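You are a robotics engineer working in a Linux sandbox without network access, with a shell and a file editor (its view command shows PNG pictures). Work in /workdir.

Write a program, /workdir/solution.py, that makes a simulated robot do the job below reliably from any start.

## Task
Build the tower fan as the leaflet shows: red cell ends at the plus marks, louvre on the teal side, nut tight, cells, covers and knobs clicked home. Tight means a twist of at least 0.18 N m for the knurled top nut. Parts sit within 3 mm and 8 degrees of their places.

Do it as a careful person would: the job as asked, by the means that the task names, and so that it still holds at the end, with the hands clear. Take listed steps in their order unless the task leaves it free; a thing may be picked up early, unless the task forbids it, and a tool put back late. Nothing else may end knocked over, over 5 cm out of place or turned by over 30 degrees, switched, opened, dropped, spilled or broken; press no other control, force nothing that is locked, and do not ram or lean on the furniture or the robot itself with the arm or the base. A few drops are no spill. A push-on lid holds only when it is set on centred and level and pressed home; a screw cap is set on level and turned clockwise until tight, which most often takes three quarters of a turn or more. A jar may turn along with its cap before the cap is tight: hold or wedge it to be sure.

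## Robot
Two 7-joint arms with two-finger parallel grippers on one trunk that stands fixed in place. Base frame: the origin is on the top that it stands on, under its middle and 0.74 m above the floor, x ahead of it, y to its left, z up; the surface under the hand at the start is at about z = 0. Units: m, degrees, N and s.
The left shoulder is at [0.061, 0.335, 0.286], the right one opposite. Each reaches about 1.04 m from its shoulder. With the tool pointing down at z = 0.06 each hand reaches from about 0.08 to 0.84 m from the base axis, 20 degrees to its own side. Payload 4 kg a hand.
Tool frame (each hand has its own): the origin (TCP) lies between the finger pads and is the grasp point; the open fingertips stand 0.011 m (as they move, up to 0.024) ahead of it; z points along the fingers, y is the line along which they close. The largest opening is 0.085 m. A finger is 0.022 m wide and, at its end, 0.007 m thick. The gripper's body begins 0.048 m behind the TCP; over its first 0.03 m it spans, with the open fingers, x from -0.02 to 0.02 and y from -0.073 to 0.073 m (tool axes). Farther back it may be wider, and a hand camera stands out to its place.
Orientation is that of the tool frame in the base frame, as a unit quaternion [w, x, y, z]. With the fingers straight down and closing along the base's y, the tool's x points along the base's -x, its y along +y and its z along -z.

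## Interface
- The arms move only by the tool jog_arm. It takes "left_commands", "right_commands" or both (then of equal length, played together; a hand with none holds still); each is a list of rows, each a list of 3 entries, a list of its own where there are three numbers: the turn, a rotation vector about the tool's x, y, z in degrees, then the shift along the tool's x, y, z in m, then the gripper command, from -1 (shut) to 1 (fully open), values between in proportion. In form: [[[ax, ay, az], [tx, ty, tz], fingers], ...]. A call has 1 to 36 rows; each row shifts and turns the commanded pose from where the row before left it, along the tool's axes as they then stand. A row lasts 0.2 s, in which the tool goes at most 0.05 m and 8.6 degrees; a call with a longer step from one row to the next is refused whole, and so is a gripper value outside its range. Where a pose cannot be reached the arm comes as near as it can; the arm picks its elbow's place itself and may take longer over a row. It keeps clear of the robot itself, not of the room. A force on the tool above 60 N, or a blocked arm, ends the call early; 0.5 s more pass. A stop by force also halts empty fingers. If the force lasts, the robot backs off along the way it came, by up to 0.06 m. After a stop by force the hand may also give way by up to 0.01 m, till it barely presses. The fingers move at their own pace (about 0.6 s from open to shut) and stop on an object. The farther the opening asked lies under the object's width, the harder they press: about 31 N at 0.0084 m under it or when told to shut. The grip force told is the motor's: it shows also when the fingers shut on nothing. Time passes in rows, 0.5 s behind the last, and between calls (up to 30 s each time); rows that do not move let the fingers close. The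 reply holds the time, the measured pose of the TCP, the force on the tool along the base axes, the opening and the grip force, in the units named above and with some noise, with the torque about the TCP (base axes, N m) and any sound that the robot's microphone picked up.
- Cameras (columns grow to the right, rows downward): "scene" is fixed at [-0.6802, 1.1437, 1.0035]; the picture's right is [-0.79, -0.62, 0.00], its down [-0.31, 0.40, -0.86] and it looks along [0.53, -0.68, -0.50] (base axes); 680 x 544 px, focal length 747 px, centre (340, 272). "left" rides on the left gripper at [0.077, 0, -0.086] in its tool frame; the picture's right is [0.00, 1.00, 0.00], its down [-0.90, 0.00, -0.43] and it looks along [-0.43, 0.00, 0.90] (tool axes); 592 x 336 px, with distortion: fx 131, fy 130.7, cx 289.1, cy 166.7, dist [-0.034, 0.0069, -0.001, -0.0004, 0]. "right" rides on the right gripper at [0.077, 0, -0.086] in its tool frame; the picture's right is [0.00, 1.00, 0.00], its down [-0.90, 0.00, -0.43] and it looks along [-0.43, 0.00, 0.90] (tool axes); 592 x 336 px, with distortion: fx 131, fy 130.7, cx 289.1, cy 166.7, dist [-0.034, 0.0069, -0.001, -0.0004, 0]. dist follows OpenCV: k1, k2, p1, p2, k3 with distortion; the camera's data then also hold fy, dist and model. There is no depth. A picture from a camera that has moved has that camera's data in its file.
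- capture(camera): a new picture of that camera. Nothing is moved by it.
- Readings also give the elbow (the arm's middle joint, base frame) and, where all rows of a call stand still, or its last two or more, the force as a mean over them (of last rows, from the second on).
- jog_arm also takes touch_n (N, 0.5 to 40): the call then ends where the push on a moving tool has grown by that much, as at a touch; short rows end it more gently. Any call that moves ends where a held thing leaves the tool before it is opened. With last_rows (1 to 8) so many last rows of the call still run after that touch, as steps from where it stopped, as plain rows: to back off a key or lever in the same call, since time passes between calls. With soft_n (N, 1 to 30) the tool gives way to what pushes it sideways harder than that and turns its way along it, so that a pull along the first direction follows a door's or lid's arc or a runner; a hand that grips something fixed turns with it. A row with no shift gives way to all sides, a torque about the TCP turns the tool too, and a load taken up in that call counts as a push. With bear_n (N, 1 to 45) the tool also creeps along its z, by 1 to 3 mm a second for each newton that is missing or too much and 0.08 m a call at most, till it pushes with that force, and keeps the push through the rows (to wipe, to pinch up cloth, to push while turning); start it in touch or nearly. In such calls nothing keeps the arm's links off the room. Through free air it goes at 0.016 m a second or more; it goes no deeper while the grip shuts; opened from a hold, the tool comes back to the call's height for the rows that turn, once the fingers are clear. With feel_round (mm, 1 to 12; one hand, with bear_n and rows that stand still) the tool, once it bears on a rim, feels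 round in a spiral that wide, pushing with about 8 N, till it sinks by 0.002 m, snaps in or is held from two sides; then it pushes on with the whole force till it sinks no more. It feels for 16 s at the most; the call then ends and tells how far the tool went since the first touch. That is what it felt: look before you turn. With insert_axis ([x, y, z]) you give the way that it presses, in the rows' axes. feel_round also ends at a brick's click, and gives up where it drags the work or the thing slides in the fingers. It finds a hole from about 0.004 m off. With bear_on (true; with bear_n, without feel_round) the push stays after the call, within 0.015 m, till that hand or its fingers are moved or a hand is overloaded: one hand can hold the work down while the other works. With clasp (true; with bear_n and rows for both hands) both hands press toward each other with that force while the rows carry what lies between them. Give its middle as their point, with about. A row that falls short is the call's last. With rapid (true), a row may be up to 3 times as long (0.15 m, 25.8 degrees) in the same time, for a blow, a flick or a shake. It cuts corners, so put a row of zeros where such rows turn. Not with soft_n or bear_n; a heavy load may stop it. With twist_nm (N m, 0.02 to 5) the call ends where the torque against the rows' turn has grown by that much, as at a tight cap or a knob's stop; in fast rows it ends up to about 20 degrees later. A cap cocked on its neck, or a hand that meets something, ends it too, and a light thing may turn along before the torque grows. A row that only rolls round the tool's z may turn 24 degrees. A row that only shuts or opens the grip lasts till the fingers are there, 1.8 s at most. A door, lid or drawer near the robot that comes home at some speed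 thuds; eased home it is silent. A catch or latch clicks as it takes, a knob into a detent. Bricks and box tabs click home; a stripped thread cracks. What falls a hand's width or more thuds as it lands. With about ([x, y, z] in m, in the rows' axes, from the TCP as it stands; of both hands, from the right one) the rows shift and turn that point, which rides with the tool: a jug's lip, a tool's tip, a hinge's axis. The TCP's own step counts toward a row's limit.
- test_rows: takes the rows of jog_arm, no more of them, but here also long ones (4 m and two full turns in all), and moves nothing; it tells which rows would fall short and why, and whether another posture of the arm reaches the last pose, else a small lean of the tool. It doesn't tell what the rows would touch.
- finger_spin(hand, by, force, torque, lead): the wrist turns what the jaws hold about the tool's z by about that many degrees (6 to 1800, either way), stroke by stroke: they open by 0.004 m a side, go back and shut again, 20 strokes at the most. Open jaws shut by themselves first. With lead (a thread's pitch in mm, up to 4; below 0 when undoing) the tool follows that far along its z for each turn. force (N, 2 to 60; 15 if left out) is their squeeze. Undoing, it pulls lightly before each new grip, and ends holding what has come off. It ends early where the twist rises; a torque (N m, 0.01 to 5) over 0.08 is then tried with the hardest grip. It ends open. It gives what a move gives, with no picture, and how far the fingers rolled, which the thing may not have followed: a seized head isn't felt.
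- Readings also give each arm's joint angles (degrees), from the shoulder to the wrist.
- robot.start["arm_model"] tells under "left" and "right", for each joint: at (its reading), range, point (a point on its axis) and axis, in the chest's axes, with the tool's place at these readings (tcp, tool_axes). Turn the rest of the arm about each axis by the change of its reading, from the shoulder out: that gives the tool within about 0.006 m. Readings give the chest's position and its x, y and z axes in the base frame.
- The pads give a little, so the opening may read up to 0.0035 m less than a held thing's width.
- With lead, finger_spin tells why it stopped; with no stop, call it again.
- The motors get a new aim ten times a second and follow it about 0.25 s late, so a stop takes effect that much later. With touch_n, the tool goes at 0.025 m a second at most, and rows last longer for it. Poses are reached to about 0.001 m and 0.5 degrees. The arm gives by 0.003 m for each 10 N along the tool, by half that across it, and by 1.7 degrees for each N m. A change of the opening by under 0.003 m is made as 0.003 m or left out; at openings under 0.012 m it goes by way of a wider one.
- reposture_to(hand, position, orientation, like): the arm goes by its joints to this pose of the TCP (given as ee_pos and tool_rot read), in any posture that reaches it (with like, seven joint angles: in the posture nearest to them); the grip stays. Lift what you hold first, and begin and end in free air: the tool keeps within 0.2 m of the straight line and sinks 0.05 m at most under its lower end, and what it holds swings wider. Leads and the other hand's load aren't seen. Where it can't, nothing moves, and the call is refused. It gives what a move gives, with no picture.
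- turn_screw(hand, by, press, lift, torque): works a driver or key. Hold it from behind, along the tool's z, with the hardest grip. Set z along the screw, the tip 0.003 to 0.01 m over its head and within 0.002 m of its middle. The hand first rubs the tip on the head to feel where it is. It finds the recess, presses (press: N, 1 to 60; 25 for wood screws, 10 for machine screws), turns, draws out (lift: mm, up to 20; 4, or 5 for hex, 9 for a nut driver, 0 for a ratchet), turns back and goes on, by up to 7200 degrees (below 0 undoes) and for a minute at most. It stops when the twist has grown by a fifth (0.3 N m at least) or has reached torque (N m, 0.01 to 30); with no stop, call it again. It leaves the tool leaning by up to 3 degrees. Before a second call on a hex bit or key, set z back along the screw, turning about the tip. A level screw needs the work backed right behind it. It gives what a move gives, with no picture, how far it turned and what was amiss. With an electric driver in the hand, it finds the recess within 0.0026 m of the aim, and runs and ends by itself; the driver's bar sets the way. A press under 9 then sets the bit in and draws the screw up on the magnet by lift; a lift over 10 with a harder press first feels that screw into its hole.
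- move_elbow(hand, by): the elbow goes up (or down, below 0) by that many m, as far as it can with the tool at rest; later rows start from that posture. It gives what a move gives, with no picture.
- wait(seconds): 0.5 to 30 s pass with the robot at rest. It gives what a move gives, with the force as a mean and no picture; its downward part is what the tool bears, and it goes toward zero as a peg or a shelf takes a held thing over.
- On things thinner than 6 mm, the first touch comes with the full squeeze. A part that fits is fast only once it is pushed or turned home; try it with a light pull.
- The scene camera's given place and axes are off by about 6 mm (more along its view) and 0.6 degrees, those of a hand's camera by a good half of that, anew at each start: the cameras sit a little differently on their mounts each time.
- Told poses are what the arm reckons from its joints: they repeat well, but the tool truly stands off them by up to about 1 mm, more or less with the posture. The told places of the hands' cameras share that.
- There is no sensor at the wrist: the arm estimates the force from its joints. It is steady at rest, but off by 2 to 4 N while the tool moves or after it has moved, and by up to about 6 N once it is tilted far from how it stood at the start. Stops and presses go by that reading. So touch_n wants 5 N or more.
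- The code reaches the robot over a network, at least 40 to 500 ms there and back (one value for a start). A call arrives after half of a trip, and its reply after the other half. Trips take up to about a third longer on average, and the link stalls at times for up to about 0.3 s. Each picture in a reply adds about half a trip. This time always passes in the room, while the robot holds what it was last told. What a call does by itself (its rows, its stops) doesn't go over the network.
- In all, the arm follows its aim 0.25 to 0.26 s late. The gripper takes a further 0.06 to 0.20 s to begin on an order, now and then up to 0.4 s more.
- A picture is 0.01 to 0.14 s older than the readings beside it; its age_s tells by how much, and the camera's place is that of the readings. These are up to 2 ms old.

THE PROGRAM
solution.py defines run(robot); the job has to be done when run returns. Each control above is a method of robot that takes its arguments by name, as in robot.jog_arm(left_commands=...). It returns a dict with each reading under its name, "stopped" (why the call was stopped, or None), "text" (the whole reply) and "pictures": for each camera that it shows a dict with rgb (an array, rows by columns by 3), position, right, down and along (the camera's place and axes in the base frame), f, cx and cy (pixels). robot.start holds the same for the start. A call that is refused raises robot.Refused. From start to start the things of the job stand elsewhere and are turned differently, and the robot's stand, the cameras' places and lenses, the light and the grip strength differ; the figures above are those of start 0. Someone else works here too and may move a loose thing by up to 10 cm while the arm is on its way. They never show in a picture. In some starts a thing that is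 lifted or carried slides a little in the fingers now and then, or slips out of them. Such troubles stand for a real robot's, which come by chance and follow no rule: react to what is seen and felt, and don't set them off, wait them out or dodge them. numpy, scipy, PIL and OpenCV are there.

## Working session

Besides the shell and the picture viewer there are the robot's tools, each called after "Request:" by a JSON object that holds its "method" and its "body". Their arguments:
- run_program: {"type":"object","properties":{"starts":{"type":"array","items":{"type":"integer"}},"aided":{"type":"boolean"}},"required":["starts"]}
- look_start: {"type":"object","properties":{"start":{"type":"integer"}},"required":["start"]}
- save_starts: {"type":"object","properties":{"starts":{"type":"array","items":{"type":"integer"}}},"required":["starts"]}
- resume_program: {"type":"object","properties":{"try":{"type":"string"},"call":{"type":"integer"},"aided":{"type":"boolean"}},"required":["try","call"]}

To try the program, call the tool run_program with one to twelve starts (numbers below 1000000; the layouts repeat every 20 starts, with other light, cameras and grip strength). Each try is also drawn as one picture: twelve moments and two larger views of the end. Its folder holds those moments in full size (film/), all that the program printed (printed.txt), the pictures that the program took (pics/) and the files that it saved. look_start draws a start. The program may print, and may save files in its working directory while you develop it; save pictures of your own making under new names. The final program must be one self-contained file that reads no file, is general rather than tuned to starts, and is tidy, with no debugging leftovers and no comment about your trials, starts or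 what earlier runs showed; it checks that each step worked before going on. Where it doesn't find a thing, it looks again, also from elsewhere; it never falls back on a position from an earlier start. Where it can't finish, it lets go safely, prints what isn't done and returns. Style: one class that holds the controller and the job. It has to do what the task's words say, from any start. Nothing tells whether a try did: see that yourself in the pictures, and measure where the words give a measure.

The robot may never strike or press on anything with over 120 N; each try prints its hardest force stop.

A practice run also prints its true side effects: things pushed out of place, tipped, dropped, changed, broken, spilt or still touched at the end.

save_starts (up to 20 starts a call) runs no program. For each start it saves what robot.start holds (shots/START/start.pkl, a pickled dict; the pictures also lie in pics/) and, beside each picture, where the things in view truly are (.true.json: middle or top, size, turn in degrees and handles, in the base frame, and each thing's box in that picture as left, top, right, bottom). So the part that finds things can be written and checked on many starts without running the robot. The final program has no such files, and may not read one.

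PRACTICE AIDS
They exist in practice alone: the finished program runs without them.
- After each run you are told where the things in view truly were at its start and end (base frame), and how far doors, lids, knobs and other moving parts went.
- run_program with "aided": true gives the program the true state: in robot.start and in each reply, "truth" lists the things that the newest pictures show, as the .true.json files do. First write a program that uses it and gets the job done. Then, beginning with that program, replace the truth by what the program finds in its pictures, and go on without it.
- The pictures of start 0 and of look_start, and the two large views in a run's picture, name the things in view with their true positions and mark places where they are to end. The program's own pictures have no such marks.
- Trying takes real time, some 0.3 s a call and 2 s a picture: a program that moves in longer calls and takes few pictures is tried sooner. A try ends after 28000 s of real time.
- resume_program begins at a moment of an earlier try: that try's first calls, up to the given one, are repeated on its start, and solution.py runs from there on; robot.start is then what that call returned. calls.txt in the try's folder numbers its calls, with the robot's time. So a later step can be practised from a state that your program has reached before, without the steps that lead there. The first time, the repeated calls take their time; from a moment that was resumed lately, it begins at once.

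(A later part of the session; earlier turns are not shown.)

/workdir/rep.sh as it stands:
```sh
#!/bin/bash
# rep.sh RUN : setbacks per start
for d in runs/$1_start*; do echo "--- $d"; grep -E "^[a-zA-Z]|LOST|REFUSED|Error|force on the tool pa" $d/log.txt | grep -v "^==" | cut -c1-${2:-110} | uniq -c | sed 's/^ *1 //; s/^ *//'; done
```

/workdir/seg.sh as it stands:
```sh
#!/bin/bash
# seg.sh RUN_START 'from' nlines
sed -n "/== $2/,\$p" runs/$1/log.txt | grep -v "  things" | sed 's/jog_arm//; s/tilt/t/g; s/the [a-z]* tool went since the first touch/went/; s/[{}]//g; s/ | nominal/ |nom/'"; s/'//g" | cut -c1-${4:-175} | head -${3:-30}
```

Request:
{"method": "run_program", "body": {"starts": [58,59,60,61,62,64,66,67,70,71,74,76], "aided": true}}

```text
start 58: the program ran to its end; ended at 1239 s after 547 calls; force stops 0; side effects: none; picture: runs/016_start58/film.png
truly, at the start (base frame, m): tower base middle [0.205, -0.132, 0.076], turned 73.0 degrees; ring motor middle [0.347, 0.386, 0.009], turned -77.0 degrees; top plate middle [0.373, -0.151, 0.011], turned -40.0 degrees; impeller drum middle [0.434, 0.135, 0.016], turned 135.0 degrees; impeller drum middle [0.246, 0.262, 0.016], turned -176.0 degrees; impeller drum middle [0.393, 0.041, 0.016], turned -81.0 degrees; grooved side middle [0.418, -0.302, 0.065], turned 87.0 degrees; grooved side middle [0.415, -0.352, 0.065], turned -93.0 degrees; slatted louvre middle [0.389, -0.432, 0.065], turned -93.0 degrees; intake mesh middle [0.437, -0.435, 0.065], turned -93.0 degrees; knurled top nut middle [0.286, -0.309, 0.01], turned 67.0 degrees; tower cell middle [0.173, 0.173, 0.009], turned 12.0 degrees; cell cover middle [0.14, 0.268, 0.011], turned -75.0 degrees; fluted knob middle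 [0.149, -0.334, 0.007], turned 31.0 degrees; tower cell middle [0.304, 0.105, 0.009], turned -82.0 degrees; cell cover middle [0.354, 0.205, 0.011], turned -120.0 degrees
truly, at the end (base frame, m): tower base middle [0.205, -0.132, 0.076], turned 73.0 degrees; ring motor middle [0.347, 0.386, 0.009], turned -77.0 degrees; top plate middle [0.373, -0.151, 0.011], turned -40.0 degrees; impeller drum middle [0.434, 0.135, 0.016], turned 135.0 degrees; impeller drum middle [0.246, 0.262, 0.016], turned -176.0 degrees; impeller drum middle [0.393, 0.041, 0.016], turned -81.0 degrees; grooved side middle [0.418, -0.302, 0.065], turned 87.0 degrees; grooved side middle [0.415, -0.352, 0.065], turned -93.0 degrees; slatted louvre middle [0.389, -0.432, 0.065], turned -93.0 degrees; intake mesh middle [0.437, -0.435, 0.065], turned -93.0 degrees; knurled top nut middle [0.286, -0.309, 0.01], turned 67.0 degrees; tower cell middle [0.249, -0.145, 0.023], turned 74.0 degrees; cell cover middle [0.14, 0.268, 0.011], turned -75.0 degrees; fluted knob middle [0.149, -0.334, 0.007], turned 31.0 degrees; tower cell middle [0.24, 0.074, 0.009], turned 14.0 degrees; cell cover middle [0.354, 0.205, 0.011], turned -120.0 degrees

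start 59: the program ran to its end; ended at 1917 s after 873 calls; force stops 0; side effects: none; picture: runs/016_start59/film.png
truly, at the start (base frame, m): tower base middle [0.25, -0.161, 0.076], turned -1.0 degrees; ring motor middle [0.385, -0.047, 0.009], turned 99.0 degrees; top plate middle [0.227, -0.314, 0.011], turned 94.0 degrees; impeller drum middle [0.347, 0.17, 0.016], turned -169.0 degrees; impeller drum middle [0.417, 0.135, 0.016], turned 54.0 degrees; impeller drum middle [0.382, 0.25, 0.016], turned 9.0 degrees; grooved side middle [0.386, -0.353, 0.065], turned 102.0 degrees; grooved side middle [0.396, -0.402, 0.065], turned -78.0 degrees; slatted louvre middle [0.392, -0.486, 0.065], turned -78.0 degrees; intake mesh middle [0.439, -0.476, 0.065], turned -78.0 degrees; knurled top nut middle [0.174, -0.44, 0.01], turned 60.0 degrees; tower cell middle [0.113, -0.005, 0.009], turned 21.0 degrees; cell cover middle [0.148, 0.143, 0.011], turned -7.0 degrees; tower cell middle [0.314, 0.026, 0.009], turned 23.0 degrees; cell cover middle [0.231, 0.159, 0.011], turned -108.0 degrees; fluted knob middle [0.319, -0.495, 0.007], turned -76.0 degrees
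truly, at the end (base frame, m): tower base middle [0.25, -0.161, 0.076], turned -1.0 degrees; ring motor middle [0.251, -0.16, 0.023], turned -109.0 degrees; top plate middle [0.227, -0.314, 0.011], turned 94.0 degrees; impeller drum middle [0.25, -0.161, 0.048], turned 155.0 degrees; impeller drum middle [0.25, -0.161, 0.112], turned 23.0 degrees; impeller drum middle [0.251, -0.161, 0.08], turned -52.0 degrees; grooved side middle [0.221, -0.16, 0.073], turned 179.0 degrees; grooved side middle [0.28, -0.161, 0.073], turned -1.0 degrees; slatted louvre middle [0.437, -0.268, 0.002], turned -48.0 degrees; intake mesh middle [0.439, -0.475, 0.065], turned -78.0 degrees; knurled top nut middle [0.174, -0.44, 0.01], turned 60.0 degrees; cell cover middle [0.25, -0.207, 0.025], turned -1.0 degrees; fluted knob middle [0.102, -0.397, 0.007], turned -68.0 degrees; cell cover middle [0.251, -0.115, 0.025], turned 179.0 degrees; fluted knob middle [0.319, -0.495, 0.007], turned -76.0 degrees; slotted block middle [0.401, -0.426, 0.012], turned -78.0 degrees

start 60: the program ran to its end; ended at 1729 s after 735 calls; force stops 0; side effects: none; picture: runs/016_start60/film.png
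truly, at the start (base frame, m): tower base middle [0.22, -0.071, 0.076], turned -7.0 degrees; ring motor middle [0.385, 0.344, 0.009], turned -140.0 degrees; top plate middle [0.217, -0.279, 0.011], turned 166.0 degrees; impeller drum middle [0.277, 0.064, 0.016], turned -124.0 degrees; impeller drum middle [0.063, 0.144, 0.016], turned -135.0 degrees; impeller drum middle [-0.006, 0.133, 0.016], turned 167.0 degrees; grooved side middle [0.37, -0.24, 0.065], turned 73.0 degrees; grooved side middle [0.356, -0.287, 0.065], turned -107.0 degrees; slatted louvre middle [0.312, -0.359, 0.065], turned -107.0 degrees; intake mesh middle [0.358, -0.373, 0.065], turned -107.0 degrees; knurled top nut middle [-0.033, -0.267, 0.01], turned 121.0 degrees; tower cell middle [0.175, 0.058, 0.009], turned 162.0 degrees; cell cover middle [0.146, 0.205, 0.011], turned -108.0 degrees; fluted knob middle [-0.048, -0.35, 0.007], turned 39.0 degrees; tower cell middle [0.279, 0.227, 0.009], turned -133.0 degrees; cell cover middle [0.195, 0.339, 0.011], turned -65.0 degrees
truly, at the end (base frame, m): tower base middle [0.219, -0.071, 0.076], turned -7.0 degrees; ring motor middle [0.219, -0.07, 0.023], turned 109.0 degrees; top plate middle [0.217, -0.279, 0.011], turned 166.0 degrees; impeller drum middle [0.22, -0.071, 0.048], turned -131.0 degrees; impeller drum middle [0.22, -0.071, 0.08], turned -81.0 degrees; impeller drum middle [0.22, -0.071, 0.112], turned 104.0 degrees; grooved side middle [0.182, -0.066, 0.073], turned -177.0 degrees; grooved side middle [0.248, -0.074, 0.073], turned -7.0 degrees; slatted louvre middle [0.212, -0.113, 0.083], turned -9.0 degrees; intake mesh middle [0.358, -0.373, 0.065], turned -107.0 degrees; knurled top nut middle [-0.033, -0.267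, 0.01], turned 121.0 degrees; cell cover middle [0.225, -0.025, 0.025], turned -7.0 degrees; fluted knob middle [-0.048, -0.35, 0.007], turned 39.0 degrees; cell cover middle [0.214, -0.117, 0.025], turned -7.0 degrees; fluted knob middle [0.176, -0.457, 0.007], turned -23.0 degrees; carton of drums middle [0.543, 0.525, 0.055], turned -92.0 degrees

start 61: the program ran to its end; ended at 1421 s after 573 calls; force stops 0; side effects: none; picture: runs/016_start61/film.png
truly, at the start (base frame, m): tower base middle [0.074, -0.168, 0.076], turned -153.0 degrees; ring motor middle [0.324, -0.15, 0.009], turned -136.0 degrees; top plate middle [0.325, -0.528, 0.011], turned 105.0 degrees; impeller drum middle [0.24, -0.17, 0.016], turned 32.0 degrees; impeller drum middle [0.08, -0.027, 0.016], turned -89.0 degrees; impeller drum middle [0.35, 0.228, 0.016], turned 168.0 degrees; grooved side middle [0.333, -0.268, 0.065], turned 77.0 degrees; grooved side middle [0.321, -0.317, 0.065], turned -103.0 degrees; slatted louvre middle [0.282, -0.391, 0.065], turned -103.0 degrees; intake mesh middle [0.328, -0.402, 0.065], turned -103.0 degrees; knurled top nut middle [0.216, -0.273, 0.01], turned -161.0 degrees; tower cell middle [0.143, 0.027, 0.009], turned 124.0 degrees; cell cover middle [0.141, 0.159, 0.011], turned -16.0 degrees; tower cell middle [0.327, 0.101, 0.009], turned 76.0 degrees; cell cover middle [0.243, 0.302, 0.011], turned -68.0 degrees; fluted knob middle [0.177, -0.506, 0.007], turned -78.0 degrees
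truly, at the end (base frame, m): tower base middle [0.066, -0.177, 0.076], turned -161.0 degrees; top plate middle [0.066, -0.178, 0.137], turned -161.0 degrees; grooved side middle [0.094, -0.168, 0.073], turned 19.0 degrees; grooved side middle [0.039, -0.187, 0.073], turned -161.0 degrees; slatted louvre middle [0.058, -0.156, 0.073], turned 19.0 degrees; knurled top nut middle [0.066, -0.178, 0.15], turned 103.0 degrees; cell cover middle [0.051, -0.134, 0.025], turned 19.0 degrees; fluted knob middle [0.091, -0.17, 0.147], turned -152.0 degrees; cell cover middle [0.081, -0.221, 0.025], turned 19.0 degrees; fluted knob middle [0.042, -0.186, 0.147], turned -24.0 degrees; carton of louvres middle [0.543, -0.375, 0.085], turned -89.0 degrees; carton of drums middle [0.543, 0.475, 0.055], turned -92.0 degrees; carton of covers middle [0.549, -0.565, 0.055], turned -88.0 degrees; slotted block middle [0.315, -0.341, 0.012], turned -103.0 degrees

start 62: the program ran to its end; ended at 1467 s after 609 calls; force stops 0; side effects: none; picture: runs/016_start62/film.png
truly, at the start (base frame, m): tower base middle [0.28, -0.201, 0.076], turned -179.0 degrees; ring motor middle [0.347, 0.082, 0.009], turned -107.0 degrees; top plate middle [0.286, -0.341, 0.011], turned -177.0 degrees; impeller drum middle [0.418, -0.123, 0.016], turned 129.0 degrees; impeller drum middle [0.336, 0.152, 0.016], turned 174.0 degrees; impeller drum middle [0.404, 0.004, 0.016], turned -105.0 degrees; grooved side middle [0.273, -0.442, 0.065], turned 104.0 degrees; grooved side middle [0.286, -0.49, 0.065], turned -76.0 degrees; slatted louvre middle [0.285, -0.574, 0.065], turned -76.0 degrees; intake mesh middle [0.332, -0.562, 0.065], turned -76.0 degrees; tower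 cell middle [0.154, -0.014, 0.009], turned 137.0 degrees; cell cover middle [0.061, 0.112, 0.011], turned -98.0 degrees; fluted knob middle [0.195, -0.609, 0.007], turned 85.0 degrees; tower cell middle [0.251, 0.039, 0.009], turned 89.0 degrees; cell cover middle [0.177, 0.16, 0.011], turned 72.0 degrees; fluted knob middle [-0.005, -0.583, 0.007], turned -179.0 degrees
truly, at the end (base frame, m): tower base middle [0.267, -0.199, 0.076], turned 174.0 degrees; ring motor middle [0.268, -0.199, 0.023], turned -129.0 degrees; top plate middle [0.267, -0.199, 0.137], turned 174.0 degrees; impeller drum middle [0.267, -0.199, 0.112], turned 107.0 degrees; impeller drum middle [0.267, -0.199, 0.048], turned 153.0 degrees; impeller drum middle [0.267, -0.2, 0.08], turned 24.0 degrees; grooved side middle [0.238, -0.196, 0.073], turned 174.0 degrees; grooved side middle [0.296, -0.202, 0.073], turned -6.0 degrees; slatted louvre middle [0.269, -0.177, 0.073], turned -6.0 degrees; intake mesh middle [0.264, -0.221, 0.073], turned -6.0 degrees; knurled top nut middle [0.267, -0.199, 0.15], turned 63.0 degrees; cell cover middle [0.263, -0.245, 0.025], turned 174.0 degrees; fluted knob middle [0.241, -0.196, 0.147], turned 113.0 degrees; cell cover middle [0.272, -0.153, 0.025], turned -6.0 degrees; fluted knob middle [0.293, -0.201, 0.147], turned -112.0 degrees; slotted block middle [0.292, -0.514, 0.012], turned -76.0 degrees

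start 64: the program ran to its end; ended at 1272 s after 551 calls; force stops 0; side effects: none; picture: runs/016_start64/film.png
truly, at the start (base frame, m): tower base middle [0.217, -0.185, 0.076], turned 169.0 degrees; ring motor middle [0.367, -0.19, 0.009], turned -141.0 degrees; top plate middle [0.074, -0.567, 0.011], turned -121.0 degrees; impeller drum middle [0.342, 0.206, 0.016], turned -101.0 degrees; impeller drum middle [0.215, 0.324, 0.016], turned -114.0 degrees; impeller drum middle [0.421, 0.381, 0.016], turned -134.0 degrees; grooved side middle [0.35, -0.328, 0.065], turned 119.0 degrees; grooved side middle [0.374, -0.372, 0.065], turned -61.0 degrees; slatted louvre middle [0.394, -0.453, 0.065], turned -61.0 degrees; intake mesh middle [0.436, -0.43, 0.065], turned -61.0 degrees; knurled top nut middle [0.122, -0.382, 0.01], turned -11.0 degrees; tower cell middle [0.035, 0.111, 0.009], turned -144.0 degrees; cell cover middle [0.282, 0.109, 0.011], turned -105.0 degrees; fluted knob middle [0.18, -0.45, 0.007], turned -158.0 degrees; tower cell middle [0.244, -0.007, 0.009], turned -99.0 degrees; cell cover middle [0.2, 0.193, 0.011], turned -52.0 degrees
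truly, at the end (base frame, m): tower base middle [0.218, -0.185, 0.076], turned 169.0 degrees; top plate middle [0.218, -0.185, 0.137], turned -11.0 degrees; grooved side middle [0.19, -0.18, 0.073], turned 169.0 degrees; grooved side middle [0.247, -0.191, 0.073], turned -11.0 degrees; intake mesh middle [0.214, -0.208, 0.073], turned 169.0 degrees; knurled top nut middle [0.218, -0.185, 0.15], turned 16.0 degrees; cell cover middle [0.209, -0.231, 0.025], turned 169.0 degrees; fluted knob middle [0.244, -0.19, 0.147], turned -127.0 degrees; cell cover middle [0.227, -0.14, 0.025], turned -11.0 degrees; fluted knob middle [0.193, -0.18, 0.147], turned -180.0 degrees; slotted block middle [0.386, -0.394, 0.012], turned -61.0 degrees; carton of louvres middle [0.593, -0.425, 0.085], turned -89.0 degrees; carton of drums middle [0.593, 0.425, 0.055], turned -92.0 degrees

start 66: the program ran to its end; ended at 1416 s after 650 calls; force stops 0; side effects: none; picture: runs/016_start66/film.png
truly, at the start (base frame, m): tower base middle [0.257, -0.153, 0.076], turned -140.0 degrees; ring motor middle [0.111, -0.25, 0.009], turned -169.0 degrees; top plate middle [0.423, -0.318, 0.011], turned -97.0 degrees; impeller drum middle [0.048, -0.098, 0.016], turned 157.0 degrees; impeller drum middle [0.318, -0.326, 0.016], turned -70.0 degrees; impeller drum middle [0.262, 0.065, 0.016], turned 16.0 degrees; grooved side middle [0.349, -0.449, 0.065], turned 110.0 degrees; grooved side middle [0.366, -0.496, 0.065], turned -70.0 degrees; slatted louvre middle [0.373, -0.58, 0.065], turned -70.0 degrees; intake mesh middle [0.418, -0.564, 0.065], turned -70.0 degrees; knurled top nut middle [0.255, -0.472, 0.01], turned -151.0 degrees; tower cell middle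 [0.149, 0.031, 0.009], turned 106.0 degrees; cell cover middle [0.1, 0.177, 0.011], turned 26.0 degrees; fluted knob middle [0.176, -0.452, 0.007], turned -135.0 degrees; tower cell middle [0.391, -0.032, 0.009], turned -129.0 degrees; cell cover middle [0.343, 0.134, 0.011], turned -72.0 degrees
truly, at the end (base frame, m): tower base middle [0.256, -0.153, 0.076], turned -140.0 degrees; ring motor middle [0.257, -0.153, 0.023], turned -160.0 degrees; top plate middle [0.256, -0.153, 0.137], turned -140.0 degrees; impeller drum middle [0.256, -0.152, 0.112], turned -163.0 degrees; impeller drum middle [0.256, -0.153, 0.08], turned -125.0 degrees; impeller drum middle [0.256, -0.153, 0.048], turned -5.0 degrees; grooved side middle [0.234, -0.171, 0.073], turned -140.0 degrees; grooved side middle [0.278, -0.134, 0.073], turned 40.0 degrees; slatted louvre middle [0.241, -0.135, 0.073], turned 40.0 degrees; intake mesh middle [0.271, -0.169, 0.073], turned 40.0 degrees; knurled top nut middle [0.256, -0.153, 0.15], turned -164.0 degrees; cell cover middle [0.286, -0.188, 0.025], turned 40.0 degrees; fluted knob middle [0.236, -0.169, 0.147], turned -50.0 degrees; cell cover middle [0.227, -0.117, 0.025], turned 40.0 degrees; fluted knob middle [0.276, -0.136, 0.147], turned 157.0 degrees; slotted block middle [0.374, -0.52, 0.012], turned -70.0 degrees

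start 67: the program ran to its end; ended at 1262 s after 545 calls; force stops 0; side effects: none; picture: runs/016_start67/film.png
truly, at the start (base frame, m): tower base middle [0.155, -0.185, 0.076], turned 18.0 degrees; ring motor middle [0.095, 0.009, 0.009], turned -162.0 degrees; top plate middle [0.231, -0.489, 0.011], turned 23.0 degrees; impeller drum middle [0.433, -0.056, 0.016], turned 64.0 degrees; impeller drum middle [0.295, -0.145, 0.016], turned -177.0 degrees; impeller drum middle [0.271, 0.24, 0.016], turned -128.0 degrees; grooved side middle [0.365, -0.287, 0.065], turned 93.0 degrees; grooved side middle [0.368, -0.337, 0.065], turned -87.0 degrees; slatted louvre middle [0.351, -0.419, 0.065], turned -87.0 degrees; intake mesh middle [0.399, -0.417, 0.065], turned -87.0 degrees; knurled top nut middle [0.072, -0.462, 0.01], turned -73.0 degrees; tower cell middle [0.158, -0.039, 0.009], turned -68.0 degrees; cell cover middle [0.194, 0.15, 0.011], turned 83.0 degrees; tower cell middle [0.24, -0.055, 0.009], turned -129.0 degrees; cell cover middle [0.326, 0.113, 0.011], turned 101.0 degrees; fluted knob middle [0.259, -0.696, 0.007], turned 116.0 degrees
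truly, at the end (base frame, m): tower base middle [0.155, -0.185, 0.076], turned 17.0 degrees; top plate middle [0.155, -0.185, 0.137], turned 17.0 degrees; impeller drum middle [0.155, -0.185, 0.08], turned 156.0 degrees; impeller drum middle [0.155, -0.185, 0.048], turned -95.0 degrees; grooved side middle [0.183, -0.176, 0.073], turned 17.0 degrees; grooved side middle [0.127, -0.194, 0.073], turned -163.0 degrees; slatted louvre middle [0.162, -0.207, 0.073], turned 17.0 degrees; intake mesh middle [0.148, -0.164, 0.073], turned -163.0 degrees; knurled top nut middle [0.155, -0.185, 0.15], turned -154.0 degrees; cell cover middle [0.141, -0.141, 0.025], turned -163.0 degrees; fluted knob middle [0.13, -0.193, 0.147], turned -133.0 degrees; cell cover middle [0.169, -0.229, 0.025], turned -163.0 degrees; fluted knob middle [0.18, -0.177, 0.147], turned 133.0 degrees; carton of louvres middle [0.593, -0.525, 0.085], turned -89.0 degrees; slotted block middle [0.369, -0.362, 0.012], turned -87.0 degrees; carton of trim rings middle [0.599, 0.555, 0.055], turned -88.0 degrees

start 70: the program ran to its end; ended at 1599 s after 659 calls; force stops 0; side effects: none; picture: runs/016_start70/film.png
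truly, at the start (base frame, m): tower base middle [0.196, 0.023, 0.076], turned -28.0 degrees; ring motor middle [0.111, -0.216, 0.009], turned 176.0 degrees; top plate middle [0.214, -0.206, 0.011], turned 156.0 degrees; impeller drum middle [0.384, 0.079, 0.016], turned -66.0 degrees; impeller drum middle [0.148, 0.322, 0.016], turned -127.0 degrees; impeller drum middle [0.063, 0.224, 0.016], turned -145.0 degrees; grooved side middle [0.303, -0.307, 0.065], turned 117.0 degrees; grooved side middle [0.326, -0.351, 0.065], turned -63.0 degrees; slatted louvre middle [0.344, -0.433, 0.065], turned -63.0 degrees; intake mesh middle [0.386, -0.411, 0.065], turned -63.0 degrees; knurled top nut middle [0.051, -0.244, 0.01], turned -90.0 degrees; tower cell middle [-0.002, 0.177, 0.009], turned -64.0 degrees; cell cover middle [0.154, 0.23, 0.011], turned 111.0 degrees; fluted knob middle [0.159, -0.338, 0.007], turned -34.0 degrees; tower cell middle [0.253, 0.175, 0.009], turned -95.0 degrees; cell cover middle [0.197, 0.407, 0.011], turned 166.0 degrees
truly, at the end (base frame, m): tower base middle [0.189, 0.029, 0.076], turned -29.0 degrees; top plate middle [0.188, 0.029, 0.137], turned 151.0 degrees; impeller drum middle [0.189, 0.029, 0.048], turned -16.0 degrees; impeller drum middle [0.189, 0.028, 0.112], turned -75.0 degrees; impeller drum middle [0.189, 0.028, 0.08], turned -65.0 degrees; grooved side middle [0.163, 0.043, 0.073], turned 151.0 degrees; grooved side middle [0.214, 0.015, 0.073], turned -29.0 degrees; slatted louvre middle [0.178, 0.009, 0.073], turned 151.0 degrees; intake mesh middle [0.2, 0.048, 0.073], turned 151.0 degrees; knurled top nut middle [0.189, 0.029, 0.15], turned -147.0 degrees; cell cover middle [0.211, 0.069, 0.025],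 turned 151.0 degrees; fluted knob middle [0.211, 0.016, 0.147], turned -92.0 degrees; cell cover middle [0.167, -0.011, 0.025], turned 151.0 degrees; fluted knob middle [0.166, 0.041, 0.147], turned 116.0 degrees; carton of louvres middle [0.543, -0.375, 0.085], turned -89.0 degrees; carton of drums middle [0.543, 0.475, 0.055], turned -92.0 degrees

start 71: the program ran to its end; ended at 1391 s after 558 calls; force stops 0; side effects: none; picture: runs/016_start71/film.png
truly, at the start (base frame, m): tower base middle [0.215, -0.206, 0.076], turned -9.0 degrees; ring motor middle [0.081, 0.202, 0.009], turned -4.0 degrees; top plate middle [0.066, -0.214, 0.011], turned 141.0 degrees; impeller drum middle [0.334, -0.187, 0.016], turned -23.0 degrees; impeller drum middle [0.111, 0.053, 0.016], turned -122.0 degrees; impeller drum middle [0.359, 0.274, 0.016], turned 104.0 degrees; grooved side middle [0.321, -0.382, 0.065], turned 81.0 degrees; grooved side middle [0.313, -0.431, 0.065], turned -99.0 degrees; slatted louvre middle [0.28, -0.508, 0.065], turned -99.0 degrees; intake mesh middle [0.327, -0.516, 0.065], turned -99.0 degrees; knurled top nut middle [0.213, -0.424, 0.01], turned 67.0 degrees; tower cell middle [0.164, -0.068, 0.009], turned -152.0 degrees; cell cover middle [0.191, 0.296, 0.011], turned 23.0 degrees; tower cell middle [0.314, 0.0, 0.009], turned 134.0 degrees; cell cover middle [0.181, 0.184, 0.011], turned -67.0 degrees; fluted knob middle [0.193, -0.654, 0.007], turned 51.0 degrees
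truly, at the end (base frame, m): tower base middle [0.216, -0.205, 0.076], turned -9.0 degrees; top plate middle [0.216, -0.206, 0.137], turned 171.0 degrees; grooved side middle [0.245, -0.21, 0.073], turned -10.0 degrees; grooved side middle [0.188, -0.201, 0.073], turned 171.0 degrees; slatted louvre middle [0.212, -0.228, 0.073], turned -9.0 degrees; intake mesh middle [0.22, -0.183, 0.073], turned 171.0 degrees; knurled top nut middle [0.216, -0.205, 0.15], turned 123.0 degrees; cell cover middle [0.209, -0.251, 0.025], turned -9.0 degrees; fluted knob middle [0.191, -0.202, 0.147], turned -74.0 degrees; cell cover middle [0.224, -0.16, 0.025], turned 171.0 degrees; fluted knob middle [0.242, -0.21, 0.147], turned 73.0 degrees; carton of louvres middle [0.543, -0.475, 0.085], turned -89.0 degrees; slotted block middle [0.31, -0.456, 0.012], turned -99.0 degrees; carton of trim rings middle [0.549, 0.605, 0.055], turned -88.0 degrees; carton of drums middle [0.543, 0.375, 0.055], turned -92.0 degrees; carton of covers middle [0.549, -0.665, 0.055], turned -88.0 degrees

start 74: the program ran to its end; ended at 1418 s after 682 calls; force stops 0; side effects: none; picture: runs/016_start74/film.png
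truly, at the start (base frame, m): tower base middle [0.212, -0.212, 0.076], turned 175.0 degrees; ring motor middle [0.023, 0.23, 0.009], turned 164.0 degrees; top plate middle [0.21, -0.563, 0.011], turned 27.0 degrees; impeller drum middle [0.092, 0.038, 0.016], turned 31.0 degrees; impeller drum middle [0.099, 0.127, 0.016], turned 21.0 degrees; impeller drum middle [0.346, 0.093, 0.016], turned -172.0 degrees; grooved side middle [0.205, -0.328, 0.065], turned 75.0 degrees; grooved side middle [0.192, -0.376, 0.065], turned -105.0 degrees; intake mesh middle [0.197, -0.461, 0.065], turned -105.0 degrees; knurled top nut middle [-0.046, -0.318, 0.01], turned -15.0 degrees; tower cell middle [-0.038, 0.093, 0.009], turned -96.0 degrees; cell cover middle [0.197, 0.025, 0.011], turned -171.0 degrees; fluted knob middle [-0.097, -0.448, 0.007], turned 11.0 degrees; tower cell middle [0.214, -0.057, 0.009], turned -167.0 degrees; cell cover middle [0.177, 0.2, 0.011], turned 159.0 degrees; carton of louvres middle [0.493, -0.425, 0.085], turned -89.0 degrees
truly, at the end (base frame, m): tower base middle [0.213, -0.212, 0.076], turned 175.0 degrees; ring motor middle [0.213, -0.212, 0.023], turned -80.0 degrees; top plate middle [0.21, -0.563, 0.011], turned 27.0 degrees; impeller drum middle [0.092, 0.038, 0.016], turned 31.0 degrees; impeller drum middle [0.213, -0.212, 0.048], turned 73.0 degrees; impeller drum middle [0.3, -0.123, 0.02], turned -104.0 degrees; grooved side middle [0.205, -0.328, 0.065], turned 75.0 degrees; grooved side middle [0.192, -0.376, 0.065], turned -105.0 degrees; slatted louvre middle [0.151, -0.449, 0.065], turned -105.0 degrees; intake mesh middle [0.197, -0.461, 0.065], turned -105.0 degrees; knurled top nut middle [-0.046, -0.318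, 0.01], turned -15.0 degrees; cell cover middle [0.217, -0.166, 0.025], turned -5.0 degrees; fluted knob middle [-0.097, -0.448, 0.007], turned 11.0 degrees; cell cover middle [0.208, -0.258, 0.025], turned 175.0 degrees; carton of louvres middle [0.493, -0.425, 0.085], turned -89.0 degrees; carton of drums middle [0.493, 0.425, 0.055], turned -92.0 degrees

start 76: the program ran to its end; ended at 1700 s after 748 calls; force stops 0; side effects: none; picture: runs/016_start76/film.png
truly, at the start (base frame, m): tower base middle [0.19, -0.077, 0.076], turned 86.0 degrees; ring motor middle [0.342, 0.161, 0.009], turned -9.0 degrees; top plate middle [0.347, -0.214, 0.011], turned 72.0 degrees; impeller drum middle [0.19, 0.056, 0.016], turned 38.0 degrees; impeller drum middle [0.367, 0.066, 0.016], turned -89.0 degrees; impeller drum middle [0.085, 0.147, 0.016], turned 177.0 degrees; grooved side middle [0.383, -0.336, 0.065], turned 68.0 degrees; grooved side middle [0.364, -0.383, 0.065], turned -112.0 degrees; slatted louvre middle [0.313, -0.449, 0.065], turned -112.0 degrees; intake mesh middle [0.358, -0.468, 0.065], turned -112.0 degrees; knurled top nut middle [-0.031, -0.326, 0.01], turned -33.0 degrees; tower cell middle [0.198, 0.131, 0.009], turned -15.0 degrees; cell cover middle [0.201, 0.208, 0.011], turned 121.0 degrees; fluted knob middle [0.137, -0.33, 0.007], turned -130.0 degrees; tower cell middle [0.315, -0.019, 0.009], turned 103.0 degrees; cell cover middle [0.371, 0.291, 0.011], turned -97.0 degrees
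truly, at the end (base frame, m): tower base middle [0.184, -0.078, 0.076], turned 83.0 degrees; top plate middle [0.185, -0.078, 0.137], turned 83.0 degrees; grooved side middle [0.188, -0.05, 0.073], turned 83.0 degrees; grooved side middle [0.181, -0.107, 0.073], turned -97.0 degrees; slatted louvre middle [0.207, -0.081, 0.073], turned -97.0 degrees; intake mesh middle [0.162, -0.076, 0.073], turned -97.0 degrees; knurled top nut middle [0.184, -0.078, 0.15], turned -14.0 degrees; cell cover middle [0.23, -0.084, 0.025], turned -97.0 degrees; fluted knob middle [0.188, -0.052, 0.147], turned 121.0 degrees; cell cover middle [0.139, -0.073, 0.025], turned 83.0 degrees; fluted knob middle [0.181, -0.104, 0.147], turned 25.0 degrees; slotted block middle [0.354, -0.406, 0.012], turned -112.0 degrees; carton of louvres middle [0.593, -0.425, 0.085], turned -89.0 degrees; carton of drums middle [0.593, 0.425, 0.055], turned -92.0 degrees
```

```bash
cd /workdir && ./rep.sh 016 100; python ins.py 016 cell
```

```text
--- runs/016_start58
LOST 70 jog_arm [251.0, -139.0, 61.0] after 24.6 s  stopped in row 7 (right hand): the held thing 
first cell: the cell has left the fingers
7 first cell: the first cell does not go in
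Not done: first cell, second cell, first cover, second cover, ring motor, first drum, second drum, t
END 547 1238.4
--- runs/016_start59
looking round: the base is not to be seen
LOST 113 jog_arm [262.0, -203.0, 213.0] after 11.9 s  heard: thud stopped in row 5 (left hand): th
first cell: the cell has left the fingers
LOST 322 jog_arm [332.0, 41.0, 178.0] after 10.3 s  heard: thud stopped in row 5 (left hand): the 
first drum: the drum has left the fingers
LOST 506 jog_arm [364.0, -294.0, 268.0] after 11.5 s  heard: thud stopped in row 8 (right hand): t
louvre: the louvre has left the fingers
4 louvre: the louvre is not to be seen
louvre: the louvre is not where it was
2 louvre: the louvre is not to be seen
Not done: louvre, mesh, top plate, nut, first knob, second knob
END 873 1916.5
--- runs/016_start60
louvre: the louvre is not in its place
7 louvre: the louvre is not to be seen
Not done: louvre, mesh, top plate, nut, first knob, second knob
END 735 1729.1
--- runs/016_start61
first knob: the right hand fell short
END 573 1420.7
--- runs/016_start62
first knob: the right hand fell short
END 609 1466.6
--- runs/016_start64
END 551 1272.2
--- runs/016_start66
second cell: the second cell does not go in
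LOST 220 jog_arm [122.0, -230.0, 139.0] after 8.8 s  heard: thud stopped in row 4 (left hand): the
ring motor: the motor has left the fingers
second drum: the left hand fell short
END 650 1415.8
--- runs/016_start67
REFUSED 98 reposture_to [148.0, -140.0, 213.0] [63.0, 31.0, 4.0, 91.0, -34.0, 69.0, 118.0] cell po
END 545 1261.7
--- runs/016_start70
REFUSED 64 reposture_to [217.0, -248.0, 173.0] [51.0, 34.0, -11.0, 109.0, -85.0, 26.0, 160.0] cell
LOST 65 jog_arm [304.0, -164.0, 185.0] after 13.7 s  heard: thud stopped in row 22 (left hand): th
first cell: the cell has left the fingers
second knob: the left hand fell short
END 659 1598.5
--- runs/016_start71
END 558 1391.3
--- runs/016_start74
LOST 256 jog_arm [240.0, -116.0, 193.0] after 12.3 s  heard: thud stopped in row 4 (left hand): th
second drum: the drum has left the fingers
7 second drum: the drum is not between the fingers
Not done: second drum, third drum, first side, second side, louvre, mesh, top plate, nut, first knob
END 682 1418.0
--- runs/016_start76
LOST 66 jog_arm [318.0, -36.0, 141.0] after 7.8 s  stopped in row 3 (left hand): the held thing le
first cell: the cell has left the fingers
4 second side: the right hand was stopped: stopped in row 6 (right hand): the force on the tool change
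second knob: the second knob is not to be seen
END 748 1700.3

58 fir p-30 off [0.8, -0.5, 0.2] 19.6 18.3 18.3 19.4 18.0 18.0 18.8 17.6 17.6 19.1 17.4 17.4 19.2 17.6 17.6 -14.5
58 fir p-24 off [1.2, -0.2, 1.2] 19.3 16.8 16.8 20.0 17.2 17.2 19.9 16.8 16.8 19.6 16.6 16.6 20.5 16.9 16.9
58 fir p-24 off [1.8, 0.1, 0.6] 20.2 17.1 17.1 20.0 17.1 17.1 19.5 17.0 17.0 20.1 17.0 17.0 20.4 17.1 17.1 -14.9
58 fir p-24 off [1.0, -0.9, 0.5] 19.6 17.6 17.6 19.9 17.6 17.6 19.4 17.1 17.1 19.2 17.4 17.4 19.7 17.3 17.3
58 fir p-24 off [1.0, 0.4, 0.4] 19.3 17.4 17.4 20.1 17.2 17.2 20.1 17.2 17.2 19.8 17.2 17.2 20.1 17.4 17.4 -14.7
58 fir p-24 off [1.0, -0.5, 0.5] 19.5 17.4 17.4 20.2 17.2 17.2 20.1 16.9 16.9 19.6 17.1 17.2 20.2 16.9 16.9
58 fir p-24 off [1.7, 0.4, 0.8] 20.0 17.1 17.1 19.7 16.8 16.8 19.9 17.3 17.3 19.1 16.9 16.9 20.1 17.3 17.3 16.8 297.3 170.7 171.2 30.6 -14.8
59 fir p24 off [0.0, -0.4, 1.0] 19.9 4.6 4.6 P-1.2T
59 sec p-30 off [0.0, -0.2, 0.0] 20.2 6.2 6.2 P-1.1T
60 fir p-24 off [-0.4, -0.3, 0.3] 19.6 5.4 5.7 P0.5T
60 sec p-30 off [1.6, 0.2, 0.7] 20.4 14.6 14.6 20.0 14.5 14.5 20.1 4.6 4.6 P-1.0T
61 fir p-24 off [-0.8, 0.2, 0.9] 20.4 4.3 4.5 P-0.0T
61 sec p-30 off [-1.1, 0.2, 0.1] 20.3 6.3 6.3 P0.3T
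62 fir p-24 off [-0.7, -0.4, -0.5] 20.0 5.8 5.8 P0.3T
62 sec p-24 off [-0.2, -0.5, 0.4] 19.8 5.6 5.6 P-0.7T
64 fir p-24 off [-0.3, 1.1, 0.2] 20.0 5.6 5.6 P-0.8T
64 sec p-30 off [-0.8, 0.5, -0.2] 20.2 6.0 6.0 P-1.0T
66 fir p24 off [-0.2, 0.1, 1.6] 20.6 3.9 3.9 P-0.2T
66 sec p-30 off [-0.8, -0.4, -0.1] 20.0 14.5 14.5 19.1 14.5 14.5 19.7 14.3 14.3 20.6 14.7 14.6 19.4 14.7 14.7
66 sec p-30 off [-0.7, -0.4, -0.1] 20.1 6.3 6.3 P0.2T
67 fir p-24 off [0.8, -0.1, 0.0] 20.0 4.8 4.8 P0.1T
67 sec p30 off [0.4, -0.3, 1.9] 20.1 4.0 4.0 P0.2T
70 fir p36 off [0.8, 0.3, 1.9] 19.8 3.5 3.5 P0.3T
70 sec p-30 off [1.5, 0.3, 1.2] 20.1 14.0 14.0 20.0 13.3 13.3 20.3 4.9 4.9 P-0.2T
71 fir p-30 off [0.5, 1.1, 0.2] 20.8 5.6 5.6 P-0.8T
71 sec p-30 off [-0.0, 0.2, 0.4] 20.5 5.3 5.3 P-0.2T
74 fir p-24 off [-0.0, 0.3, -0.2] 20.0 3.9 4.0 P-1.2T
74 sec p-24 off [-0.1, -0.3, -0.4] 19.5 5.9 5.9 P-1.1T
76 fir p-24 off [0.2, 0.5, 0.2] 19.5 5.2 5.2 P0.2T -14.8
76 sec p-24 off [-0.5, -0.2, -0.7] 19.8 6.3 6.3 P-1.1T
```

```bash
cd /workdir && ./seg.sh 016_start60 "second side" 24 200; echo; ./seg.sh 016_start76 "second side" 22 200; python ins.py 016 side
```

```text
== second side call 320 clock 719.6 cpu 54
  rack 323 0.76 172 moved [0.1, -1.0, 0.4] 
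  aim 323 side [0.76, 0.86] [] moved [-0.3, -1.0, 0.4] err [-0.6, -1.8, 0.7] yaw 0.3 t 0.1/0
  grasp right pitch 36 [369.0, -242.0, 66.0] w 54.0 62.0 cost 2.5
  hold 331 [0.7, 0.83] 60 moved [-1.2, -0.7, -2.0] [-0.0, -2.1, -0.0] err [2.3, -3.3, 2.3] yaw 0.2 t 1.9/0 |nom [0.2, -2.3, 1.5] yaw 0.2 t 0.3/0
  tower 331 0.73 247 moved [1.3, 0.1, 0.5] err [1.1, -1.3, -0.1] yaw 0.3 t 0.0/0
  hold 334 [0.68, 0.71] 60 moved [-0.4, -0.1, -0.2] [-0.0, -0.4, -0.0] err [3.2, -3.2, 2.5] yaw 0.2 t 0.7/2 |nom [0.7, -2.1, 1.8] yaw 0.2 t 1.8/2
  tower 334 0.59 285 moved [0.4, -0.3, -0.1] err [1.5, -1.6, -0.2] yaw 0.5 t 0.0/0
  home 72.8
  # 336   [197.1, -67.9, 144.2] z 91.4 F [0.0, -0.6, -1.4] Tz 0.06 w 0.0539 | 
  # 337  touch_n: 8 [197.3, -67.6, 141.6] z 88.7 F [0.4, -1.6, -0.2] Tz 0.04 w 0.0539 |  TOUCH
  # 338  bear_n: 12, feel_round: 4 [194.7, -68.0, 137.2] z 84.4 F [-2.3, -0.4, -1.2] Tz 0.03 w 0.0539 |  went: [-0.0029, -0.0003, -0.0043]
  # 339  touch_n: 8 [194.4, -68.2, 127.4] z 74.6 F [-4.0, -0.8, 0.3] Tz 0.06 w 0.0539 | 
  tower 346 0.72 208 moved [-0.3, 0.3, -0.1] err [1.2, -1.2, -0.3] yaw 0.6 t 0.0/0
  # 348  touch_n: 14 [186.7, -66.6, 157.0] z None F [-0.3, 0.0, 0.6] Tz -0.07 w 0.0 |  TOUCH
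  pressed side 14 excess -1.6 clicked False
== louvre call 350 clock 795.4 cpu 55
  rack 353 0.73 261 moved [0.2, 0.5, 0.1] 
  aim 353 louvre [0.73, 0.72] [] moved [-0.9, 0.9, -0.1] err [-1.4, -1.2, 0.1] yaw -0.3 t 3.1/3
  grasp right pitch -3 [311.0, -360.0, 65.0] w 55.0 71.0 cost 1.4
  hold 361 [0.73, 0.73] 125 moved [-0.2, 0.0, 0.5] [0.2, 0.5, -0.6] err [-0.4, -2.0, -0.6] yaw -0.1 t 0.8/1 |nom [-0.4, -1.8, -0.1] yaw -0.7 t 0.4/1
  tower 361 0.57 438 moved [-0.2, -0.3, -0.3] err [1.1, -1.5, -0.6] yaw 0.6 t 0.0/0
  hold 364 [0.72, 0.73] 127 moved [-0.2, -0.0, 0.8] [0.3, 1.0, -0.6] err [0.2, -2.1, -0.3] yaw -0.1 t 0.4/0 |nom [0.2, -1.9, 0.5] yaw -0.7 t 0.8/0
  tower 364 0.6 463 moved [-0.5, 0.2, 0.3] err [0.5, -1.4, -0.3] yaw 0.6 t 0.0/0

== second side call 387 clock 768.6 cpu 69
  rack 390 0.68 328 moved [0.4, -0.6, -0.2] 
  aim 390 side [0.68, 0.69] [] moved [0.5, -0.8, -0.1] err [-0.4, 0.8, 0.8] yaw -0.7 t 0.2/0
  grasp right pitch 0 [364.0, -382.0, 66.0] w 54.0 70.0 cost 0.6
  hold 398 [0.45, 0.45] 126 moved [0.7, -0.7, 0.4] [0.8, 1.8, -0.2] err [-0.5, 0.1, 9.5] yaw 0.0 t 1.8/1 |nom [-1.1, 0.8, 9.9] yaw -0.2 t 0.1/1
  tower 398 0.65 214 moved [-0.1, 0.1, 0.1] err [0.4, 0.7, 0.2] yaw -0.2 t 0.0/0
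  # 400  touch_n: 10 [188.3, -106.5, 147.8] z 96.8 F [0.8, 0.2, 0.9] Tz 0.05 w 0.0541 |  TOUCH
second side: the right hand was stopped: stopped in row 6 (right hand): the force on the tool changed by as much as was asked; the commanded pose now lies on the rows line, as far along as the tool go
  RECOVER 400
  hold 405 [0.47, 0.47] 127 moved [0.7, -0.6, 0.1] [0.7, 1.6, -0.2] err [-0.8, -0.5, 9.7] yaw -0.3 t 0.1/2 |nom [-1.3, 0.3, 9.9] yaw -0.5 t 1.9/2
  tower 405 0.61 224 moved [0.1, 1.1, 0.2] err [0.4, 1.8, 0.4] yaw -0.2 t 0.0/0
  # 407  touch_n: 10 [189.1, -105.6, 147.7] z 96.6 F [2.1, 1.2, 1.1] Tz 0.07 w 0.0541 |  TOUCH
second side: the right hand was stopped: stopped in row 6 (right hand): the force on the tool changed by as much as was asked; the commanded pose now lies on the rows line, as far along as the tool go
  RECOVER 407
  hold 440 [0.49, 0.48] 126 moved [0.7, -0.4, 0.3] [0.7, 1.7, -0.2] err [-0.1, 0.1, 10.1] yaw -0.3 t 0.4/2 |nom [-0.4, 0.8, 10.4] yaw -0.5 t 1.6/2
  tower 440 0.61 221 moved [-0.3, 0.2, 0.2] err [0.4, 2.0, 0.6] yaw -0.3 t 0.0/0
  # 442  touch_n: 10 [190.3, -104.9, 147.7] z 96.8 F [1.5, 0.8, -0.1] Tz 0.01 w 0.0541 |  TOUCH
second side: the right hand was stopped: stopped in row 6 (right hand): the force on the tool changed by as much as was asked; the commanded pose now lies on the rows line, as far along as the tool go
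  RECOVER 442
  hold 447 [0.44, 0.48] 134 moved [1.7, 0.1, 2.6] [0.0, 2.0, 0.1] err [-0.3, -0.8, 11.1] yaw -0.5 t 0.8/2 |nom [-0.1, 0.9, 13.7] yaw -0.5 t 2.1/2
  tower 447 0.62 226 moved [-0.0, -0.3, -0.2] err [0.4, 1.7, 0.4] yaw -0.2 t 0.0/0
  # 449  touch_n: 10 [189.0, -104.9, 151.5] z 98.2 F [0.8, -0.3, 1.9] Tz 0.04 w 0.0541 |  TOUCH

59 fir p0 off [0.5, -0.2, -0.4] 19.4 1.1 P0.8F
59 sec p0 off [1.0, 0.0, -0.6] 18.5 1.5 P-2.3F
60 fir p-12 off [0.3, 0.5, -1.1] 18.9 1.3 P-0.7F
60 sec p36 off [-1.9, 1.4, -2.7] 18.6 15.9 f11.6[-3, -1] 1.8 P-1.6F
61 fir p12 off [0.7, 0.0, 0.1] 19.1 0.6 P0.6F
61 sec p0 off [0.1, -0.0, -0.7] 19.4 0.8 P0.4F
62 fir p12 off [0.1, 0.3, -0.1] 19.1 0.9 P-1.1F
62 sec p0 off [0.7, 0.1, -0.9] 18.6 1.0 P0.5F
64 fir p12 off [-0.1, 0.2, 0.7] 19.3 13.3 f-0.2[0, -1] 0.8 P0.3F
64 sec p0 off [0.2, 0.1, -0.8] 19.9 0.7 P0.3F
66 fir p12 off [-1.0, -0.2, -0.2] 19.3 0.9 P0.1F
66 sec p0 off [0.2, -0.4, -0.3] 19.1 1.1 P-1.1F
67 fir p-12 off [0.2, 0.3, -1.1] 19.2 1.2 P0.1F
67 sec p12 off [0.9, 0.4, -1.7] 18.7 1.2 P0.2F
70 fir p0 off [-0.2, -0.1, -0.3] 19.3 0.9 P-1.2F
70 sec p0 off [2.1, -0.1, 0.3] 18.8 14.3 f13.5[-1, 0] 13.5 19.1 17.3 f13.1[-1, 4] 13.2 19.2 0.7 P-1.4F
71 fir p-12 off [0.1, 0.0, -1.1] 19.2 1.3 P0.5F
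71 sec p12 off [0.0, -0.1, 0.3] 18.3 12.9 f-0.6[-2, 0] 0.7 P-0.0F
76 fir p0 off [0.4, -0.3, -0.6] 18.4 1.6 P-0.8F 23.3 23.1 23.3 24.7
76 sec p0 off [1.3, -0.1, -1.2] 19.0 1.0 P-0.4F
```

```bash
cd /workdir && ./seg.sh 016_start61 "first knob" 14 220; echo; ./seg.sh 016_start66 "second drum" 12 220;  python ins.py 016 knob; python ins.py 016 louvre; python ins.py 016 plate; python ins.py 016 nut
```

```text
== first knob call 450 clock 1160.2 cpu 59
  aim 457 knob [0.75] [0.75] moved [-1.1, 0.8, -0.0] err [78.4, -74.1, 0.0] yaw 0 t 0.0/0
  grasp right pitch -36 [176.0, -507.0, 7.0] w 16.0 32.0 cost 2.2
  hold 466 [0.39, 0.4, 0.41] 22 moved [-0.8, -0.1, -0.3] [0.0, -0.0, -0.0] err [-46.6, 253.7, 185.5] yaw 0 t 0.0/0 |nom [-46.1, 253.8, 184.8] yaw 0 t 0.0/0
  tower 466 0.77 284 moved [1.3, -1.0, 0.4] err [1.1, -0.4, 0.9] yaw 0.3 t 0.0/0
  hold 469 [0.55, 0.59] 15 moved [-0.8, 0.2, -0.1] [-0.1, -0.1, 0.0] err [-45.6, 252.6, 155.3] yaw 0 t 0.1/0 |nom [-45.1, 253.0, 154.7] yaw 0 t 0.0/0
  tower 469 0.77 314 moved [-0.2, 0.1, 0.2] err [0.9, -0.3, 1.1] yaw 0.2 t 0.0/0
  home 147.6
  # 471   [61.6, -175.1, 185.5] z 163.1 F [-0.4, 1.5, 0.2] Tz 0.13 w 0.0151 | 
  # 472  touch_n: 8 [61.6, -175.4, 175.2] z 152.8 F [0.0, 1.1, 0.6] Tz -0.03 w 0.0151 |  TOUCH
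  # 473  bear_n: 12, feel_round: 4 [49.5, -177.6, 172.7] z 150.4 F [2.3, -6.1, 11.3] Tz 0.02 w 0.0151 |  went: [-0.0117, -0.0019, 0.0017]
  # 474  touch_n: 8 [49.7, -178.1, 171.6] z 149.3 F [2.6, -7.3, 15.5] Tz 0.06 w 0.0151 |  heard: snap
first knob: the right hand fell short
  RECOVER 476

== second drum call 315 clock 606.6 cpu 54
  aim 318 drum [0.68] [0.7] moved [1.3, -1.2, -0.0] err [0.6, -0.4, 0.0] yaw 0 t 0.0/0
  grasp left pitch -35 [319.0, -326.0, 16.0] w 39.0 55.0 cost 0.9
  hold 327 [0.67, 0.7] 71 moved [-1.0, 0.4, -0.1] [0.1, -1.2, -0.2] err [-0.4, 0.1, 0.4] yaw 0 t 1.2/2 |nom [0.4, 0.5, -0.2] yaw 0 t 0.1/2
  tower 327 0.64 330 moved [0.0, 0.3, -0.2] err [0.2, 0.4, -0.6] yaw -0.3 t 0.0/0
  hold 330 [0.63, 0.65] 71 moved [-1.1, 0.4, -0.1] [0.1, -1.1, -0.1] err [-0.2, 0.3, 0.3] yaw 0 t 0.2/0 |nom [0.6, 0.6, -0.4] yaw 0 t 1.1/0
  tower 330 0.65 354 moved [-0.2, -0.3, 0.2] err [0.0, 0.1, -0.4] yaw -0.4 t 0.0/0
  home 79.6
  # 332   [264.6, -153.2, 186.9] z 173.3 F [-1.4, 3.0, 0.7] Tz 0.53 w 0.0389 | 
  # 333  touch_n: 8 [264.9, -153.8, 169.3] z 155.7 F [-1.7, 2.7, 1.5] Tz 0.31 w 0.0389 |  TOUCH
  # 334  bear_n: 12, feel_round: 4 [261.8, -152.7, 94.3] z 80.6 F [4.2, 2.5, 9.3] Tz 0.43 w 0.0389 |  went: [-0.0028, 0.0006, 0.0]
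  # 335  touch_n: 8 [261.7, -152.8, 94.3] z 80.6 F [4.2, 2.2, 9.3] Tz 0.43 w 0.0389 | 

61 fir p-36 off [70.4, 247.3, -154.2] 15.5 5.2 f2.8[11, -3] 1.7 P1.0T
61 sec p-36 off [-1.6, 0.9, 0.4] 15.1 6.7 f0.6[1, 0] 0.6 P1.4T
62 fir p-24 off [0.9, -0.1, -0.2] 14.7 7.0 f1.4[12, -4] 1.4 P-0.5T
62 sec p-24 off [51.4, -1.0, -14.5] 14.1 2.1 P-0.2T
64 fir p-24 off [-2.2, 0.2, 1.5] 15.1 5.6 f-0.7[0, 0] -0.5 P-0.7T
64 sec p-24 off [-0.2, 0.1, 0.4] 15.1 1.7 P-0.8T
66 fir p-24 off [-0.4, -0.5, 0.9] 14.6 1.0 P-0.3T
66 sec p-24 off [52.1, -1.4, -14.5] 15.0 5.9 f0.0[0, 0] -0.1 P-0.3T
67 fir p-24 off [-151.3, -451.6, -154.7] 15.1 5.9 f-0.6[-1, 0] -0.5 P-0.1T
67 sec p-24 off [1.4, -0.3, 1.1] 15.3 0.6 P0.5T
70 fir p-24 off [1.6, -0.5, 0.9] 14.4 6.6 f0.5[-2, 1] 0.6 P1.2F P0.1T
70 sec p24 off [51.6, -1.1, -14.5] 15.2 5.3 f3.3[-8, 6] 2.7 P-1.6T
71 fir p-24 off [-100.8, -343.6, -155.0] 15.8 6.2 f0.5[0, 0] 0.5 P-1.0T
71 sec p-24 off [0.9, -1.1, 1.2] 15.3 0.8 P-1.4T
76 fir p-24 off [-1.1, -0.6, 1.2] 15.3 5.4 f-0.6[0, 0] -0.5 P0.2T
76 sec p-12 off [52.1, -0.6, -14.9] 14.5 5.1 f-1.1[-1, 0] -1.0 P-0.9T
60 lou p-3 off [0.2, 0.7, 0.0] 123.5 117.0 f115.9[1, 4] 116.1 123.0 25.7 P-3.8F
61 lou p-15 off [0.0, -1.0, -0.2] 124.0 24.2 P0.3F
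62 lou p-15 off [1.0, -0.5, -0.2] 123.7 23.3 P-0.3F
64 lou p9 off [-0.8, 1.3, 2.3] 124.0 24.6 P-0.6F
66 lou p9 off [1.0, -0.6, 3.0] 123.3 24.2 P0.2F
67 lou p27 off [1.4, -1.9, 1.2] 123.2 23.9 P0.0F
70 lou p15 off [-0.3, 0.8, -0.2] 123.6 24.4 P-1.5F
71 lou p-15 off [0.4, 1.1, 0.2] 124.2 23.9 P-1.1F
76 lou p-15 off [0.9, -1.6, 0.2] 124.1 24.6 P-0.9F
61 top p24 off [0.3, 0.2, -1.6] 29.6 1.9 P0.4F
62 top p12 off [-0.1, 0.3, -0.3] 30.0 0.7 P0.4F
64 top p-12 off [0.7, 0.2, -1.4] 29.4 1.9 P0.4F
66 top p0 off [0.7, -1.0, -0.6] 29.8 1.1 P-0.4F
67 top p-24 off [-1.3, -0.6, -0.5] 29.5 1.0 P0.5F
70 top p0 off [0.1, -0.3, -0.3] 30.0 0.9 P0.5F
71 top p-12 off [1.4, 0.1, -0.8] 29.6 8.2 f1.5[-1, 0] 1.5 P0.4F
76 top p0 off [0.3, -0.7, -1.2] 30.2 1.7 P0.4F
61 nut p0 off [0.3, 0.5, 1.2] 19.0 5.8 4.0 2.6 1.0 -1.4 -1.5 -1.5
62 nut p0 off [0.7, -0.3, 0.1] 18.5 6.3 4.4 2.0 0.8 1.1 1.1 0.6 0.4
64 nut p0 off [-1.0, 0.0, 0.4] 19.1 5.7 2.8 1.0 -0.2 -0.4 -0.4
66 nut p0 off [0.6, -0.5, 1.3] 19.2 5.4 3.6 0.7 -1.0 -1.2 -1.2
67 nut p0 off [0.4, -1.0, 0.6] 19.1 6.1 3.3 0.7 0.0 0.1 0.0
70 nut p0 off [0.8, -0.7, 0.5] 18.9 10.4 f4.1[0, 2] 4.4 2.0 0.5 -0.6 -0.3 0.8 1.5 1.3
71 nut p0 off [0.9, -0.3, 0.2] 19.4 6.4 3.9 2.3 1.9 1.8 2.0
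76 nut p0 off [0.2, -0.6, 0.1] 18.7 10.9 f6.7[8, 3] 6.5 4.7 3.4 4.4 4.4 4.6
```

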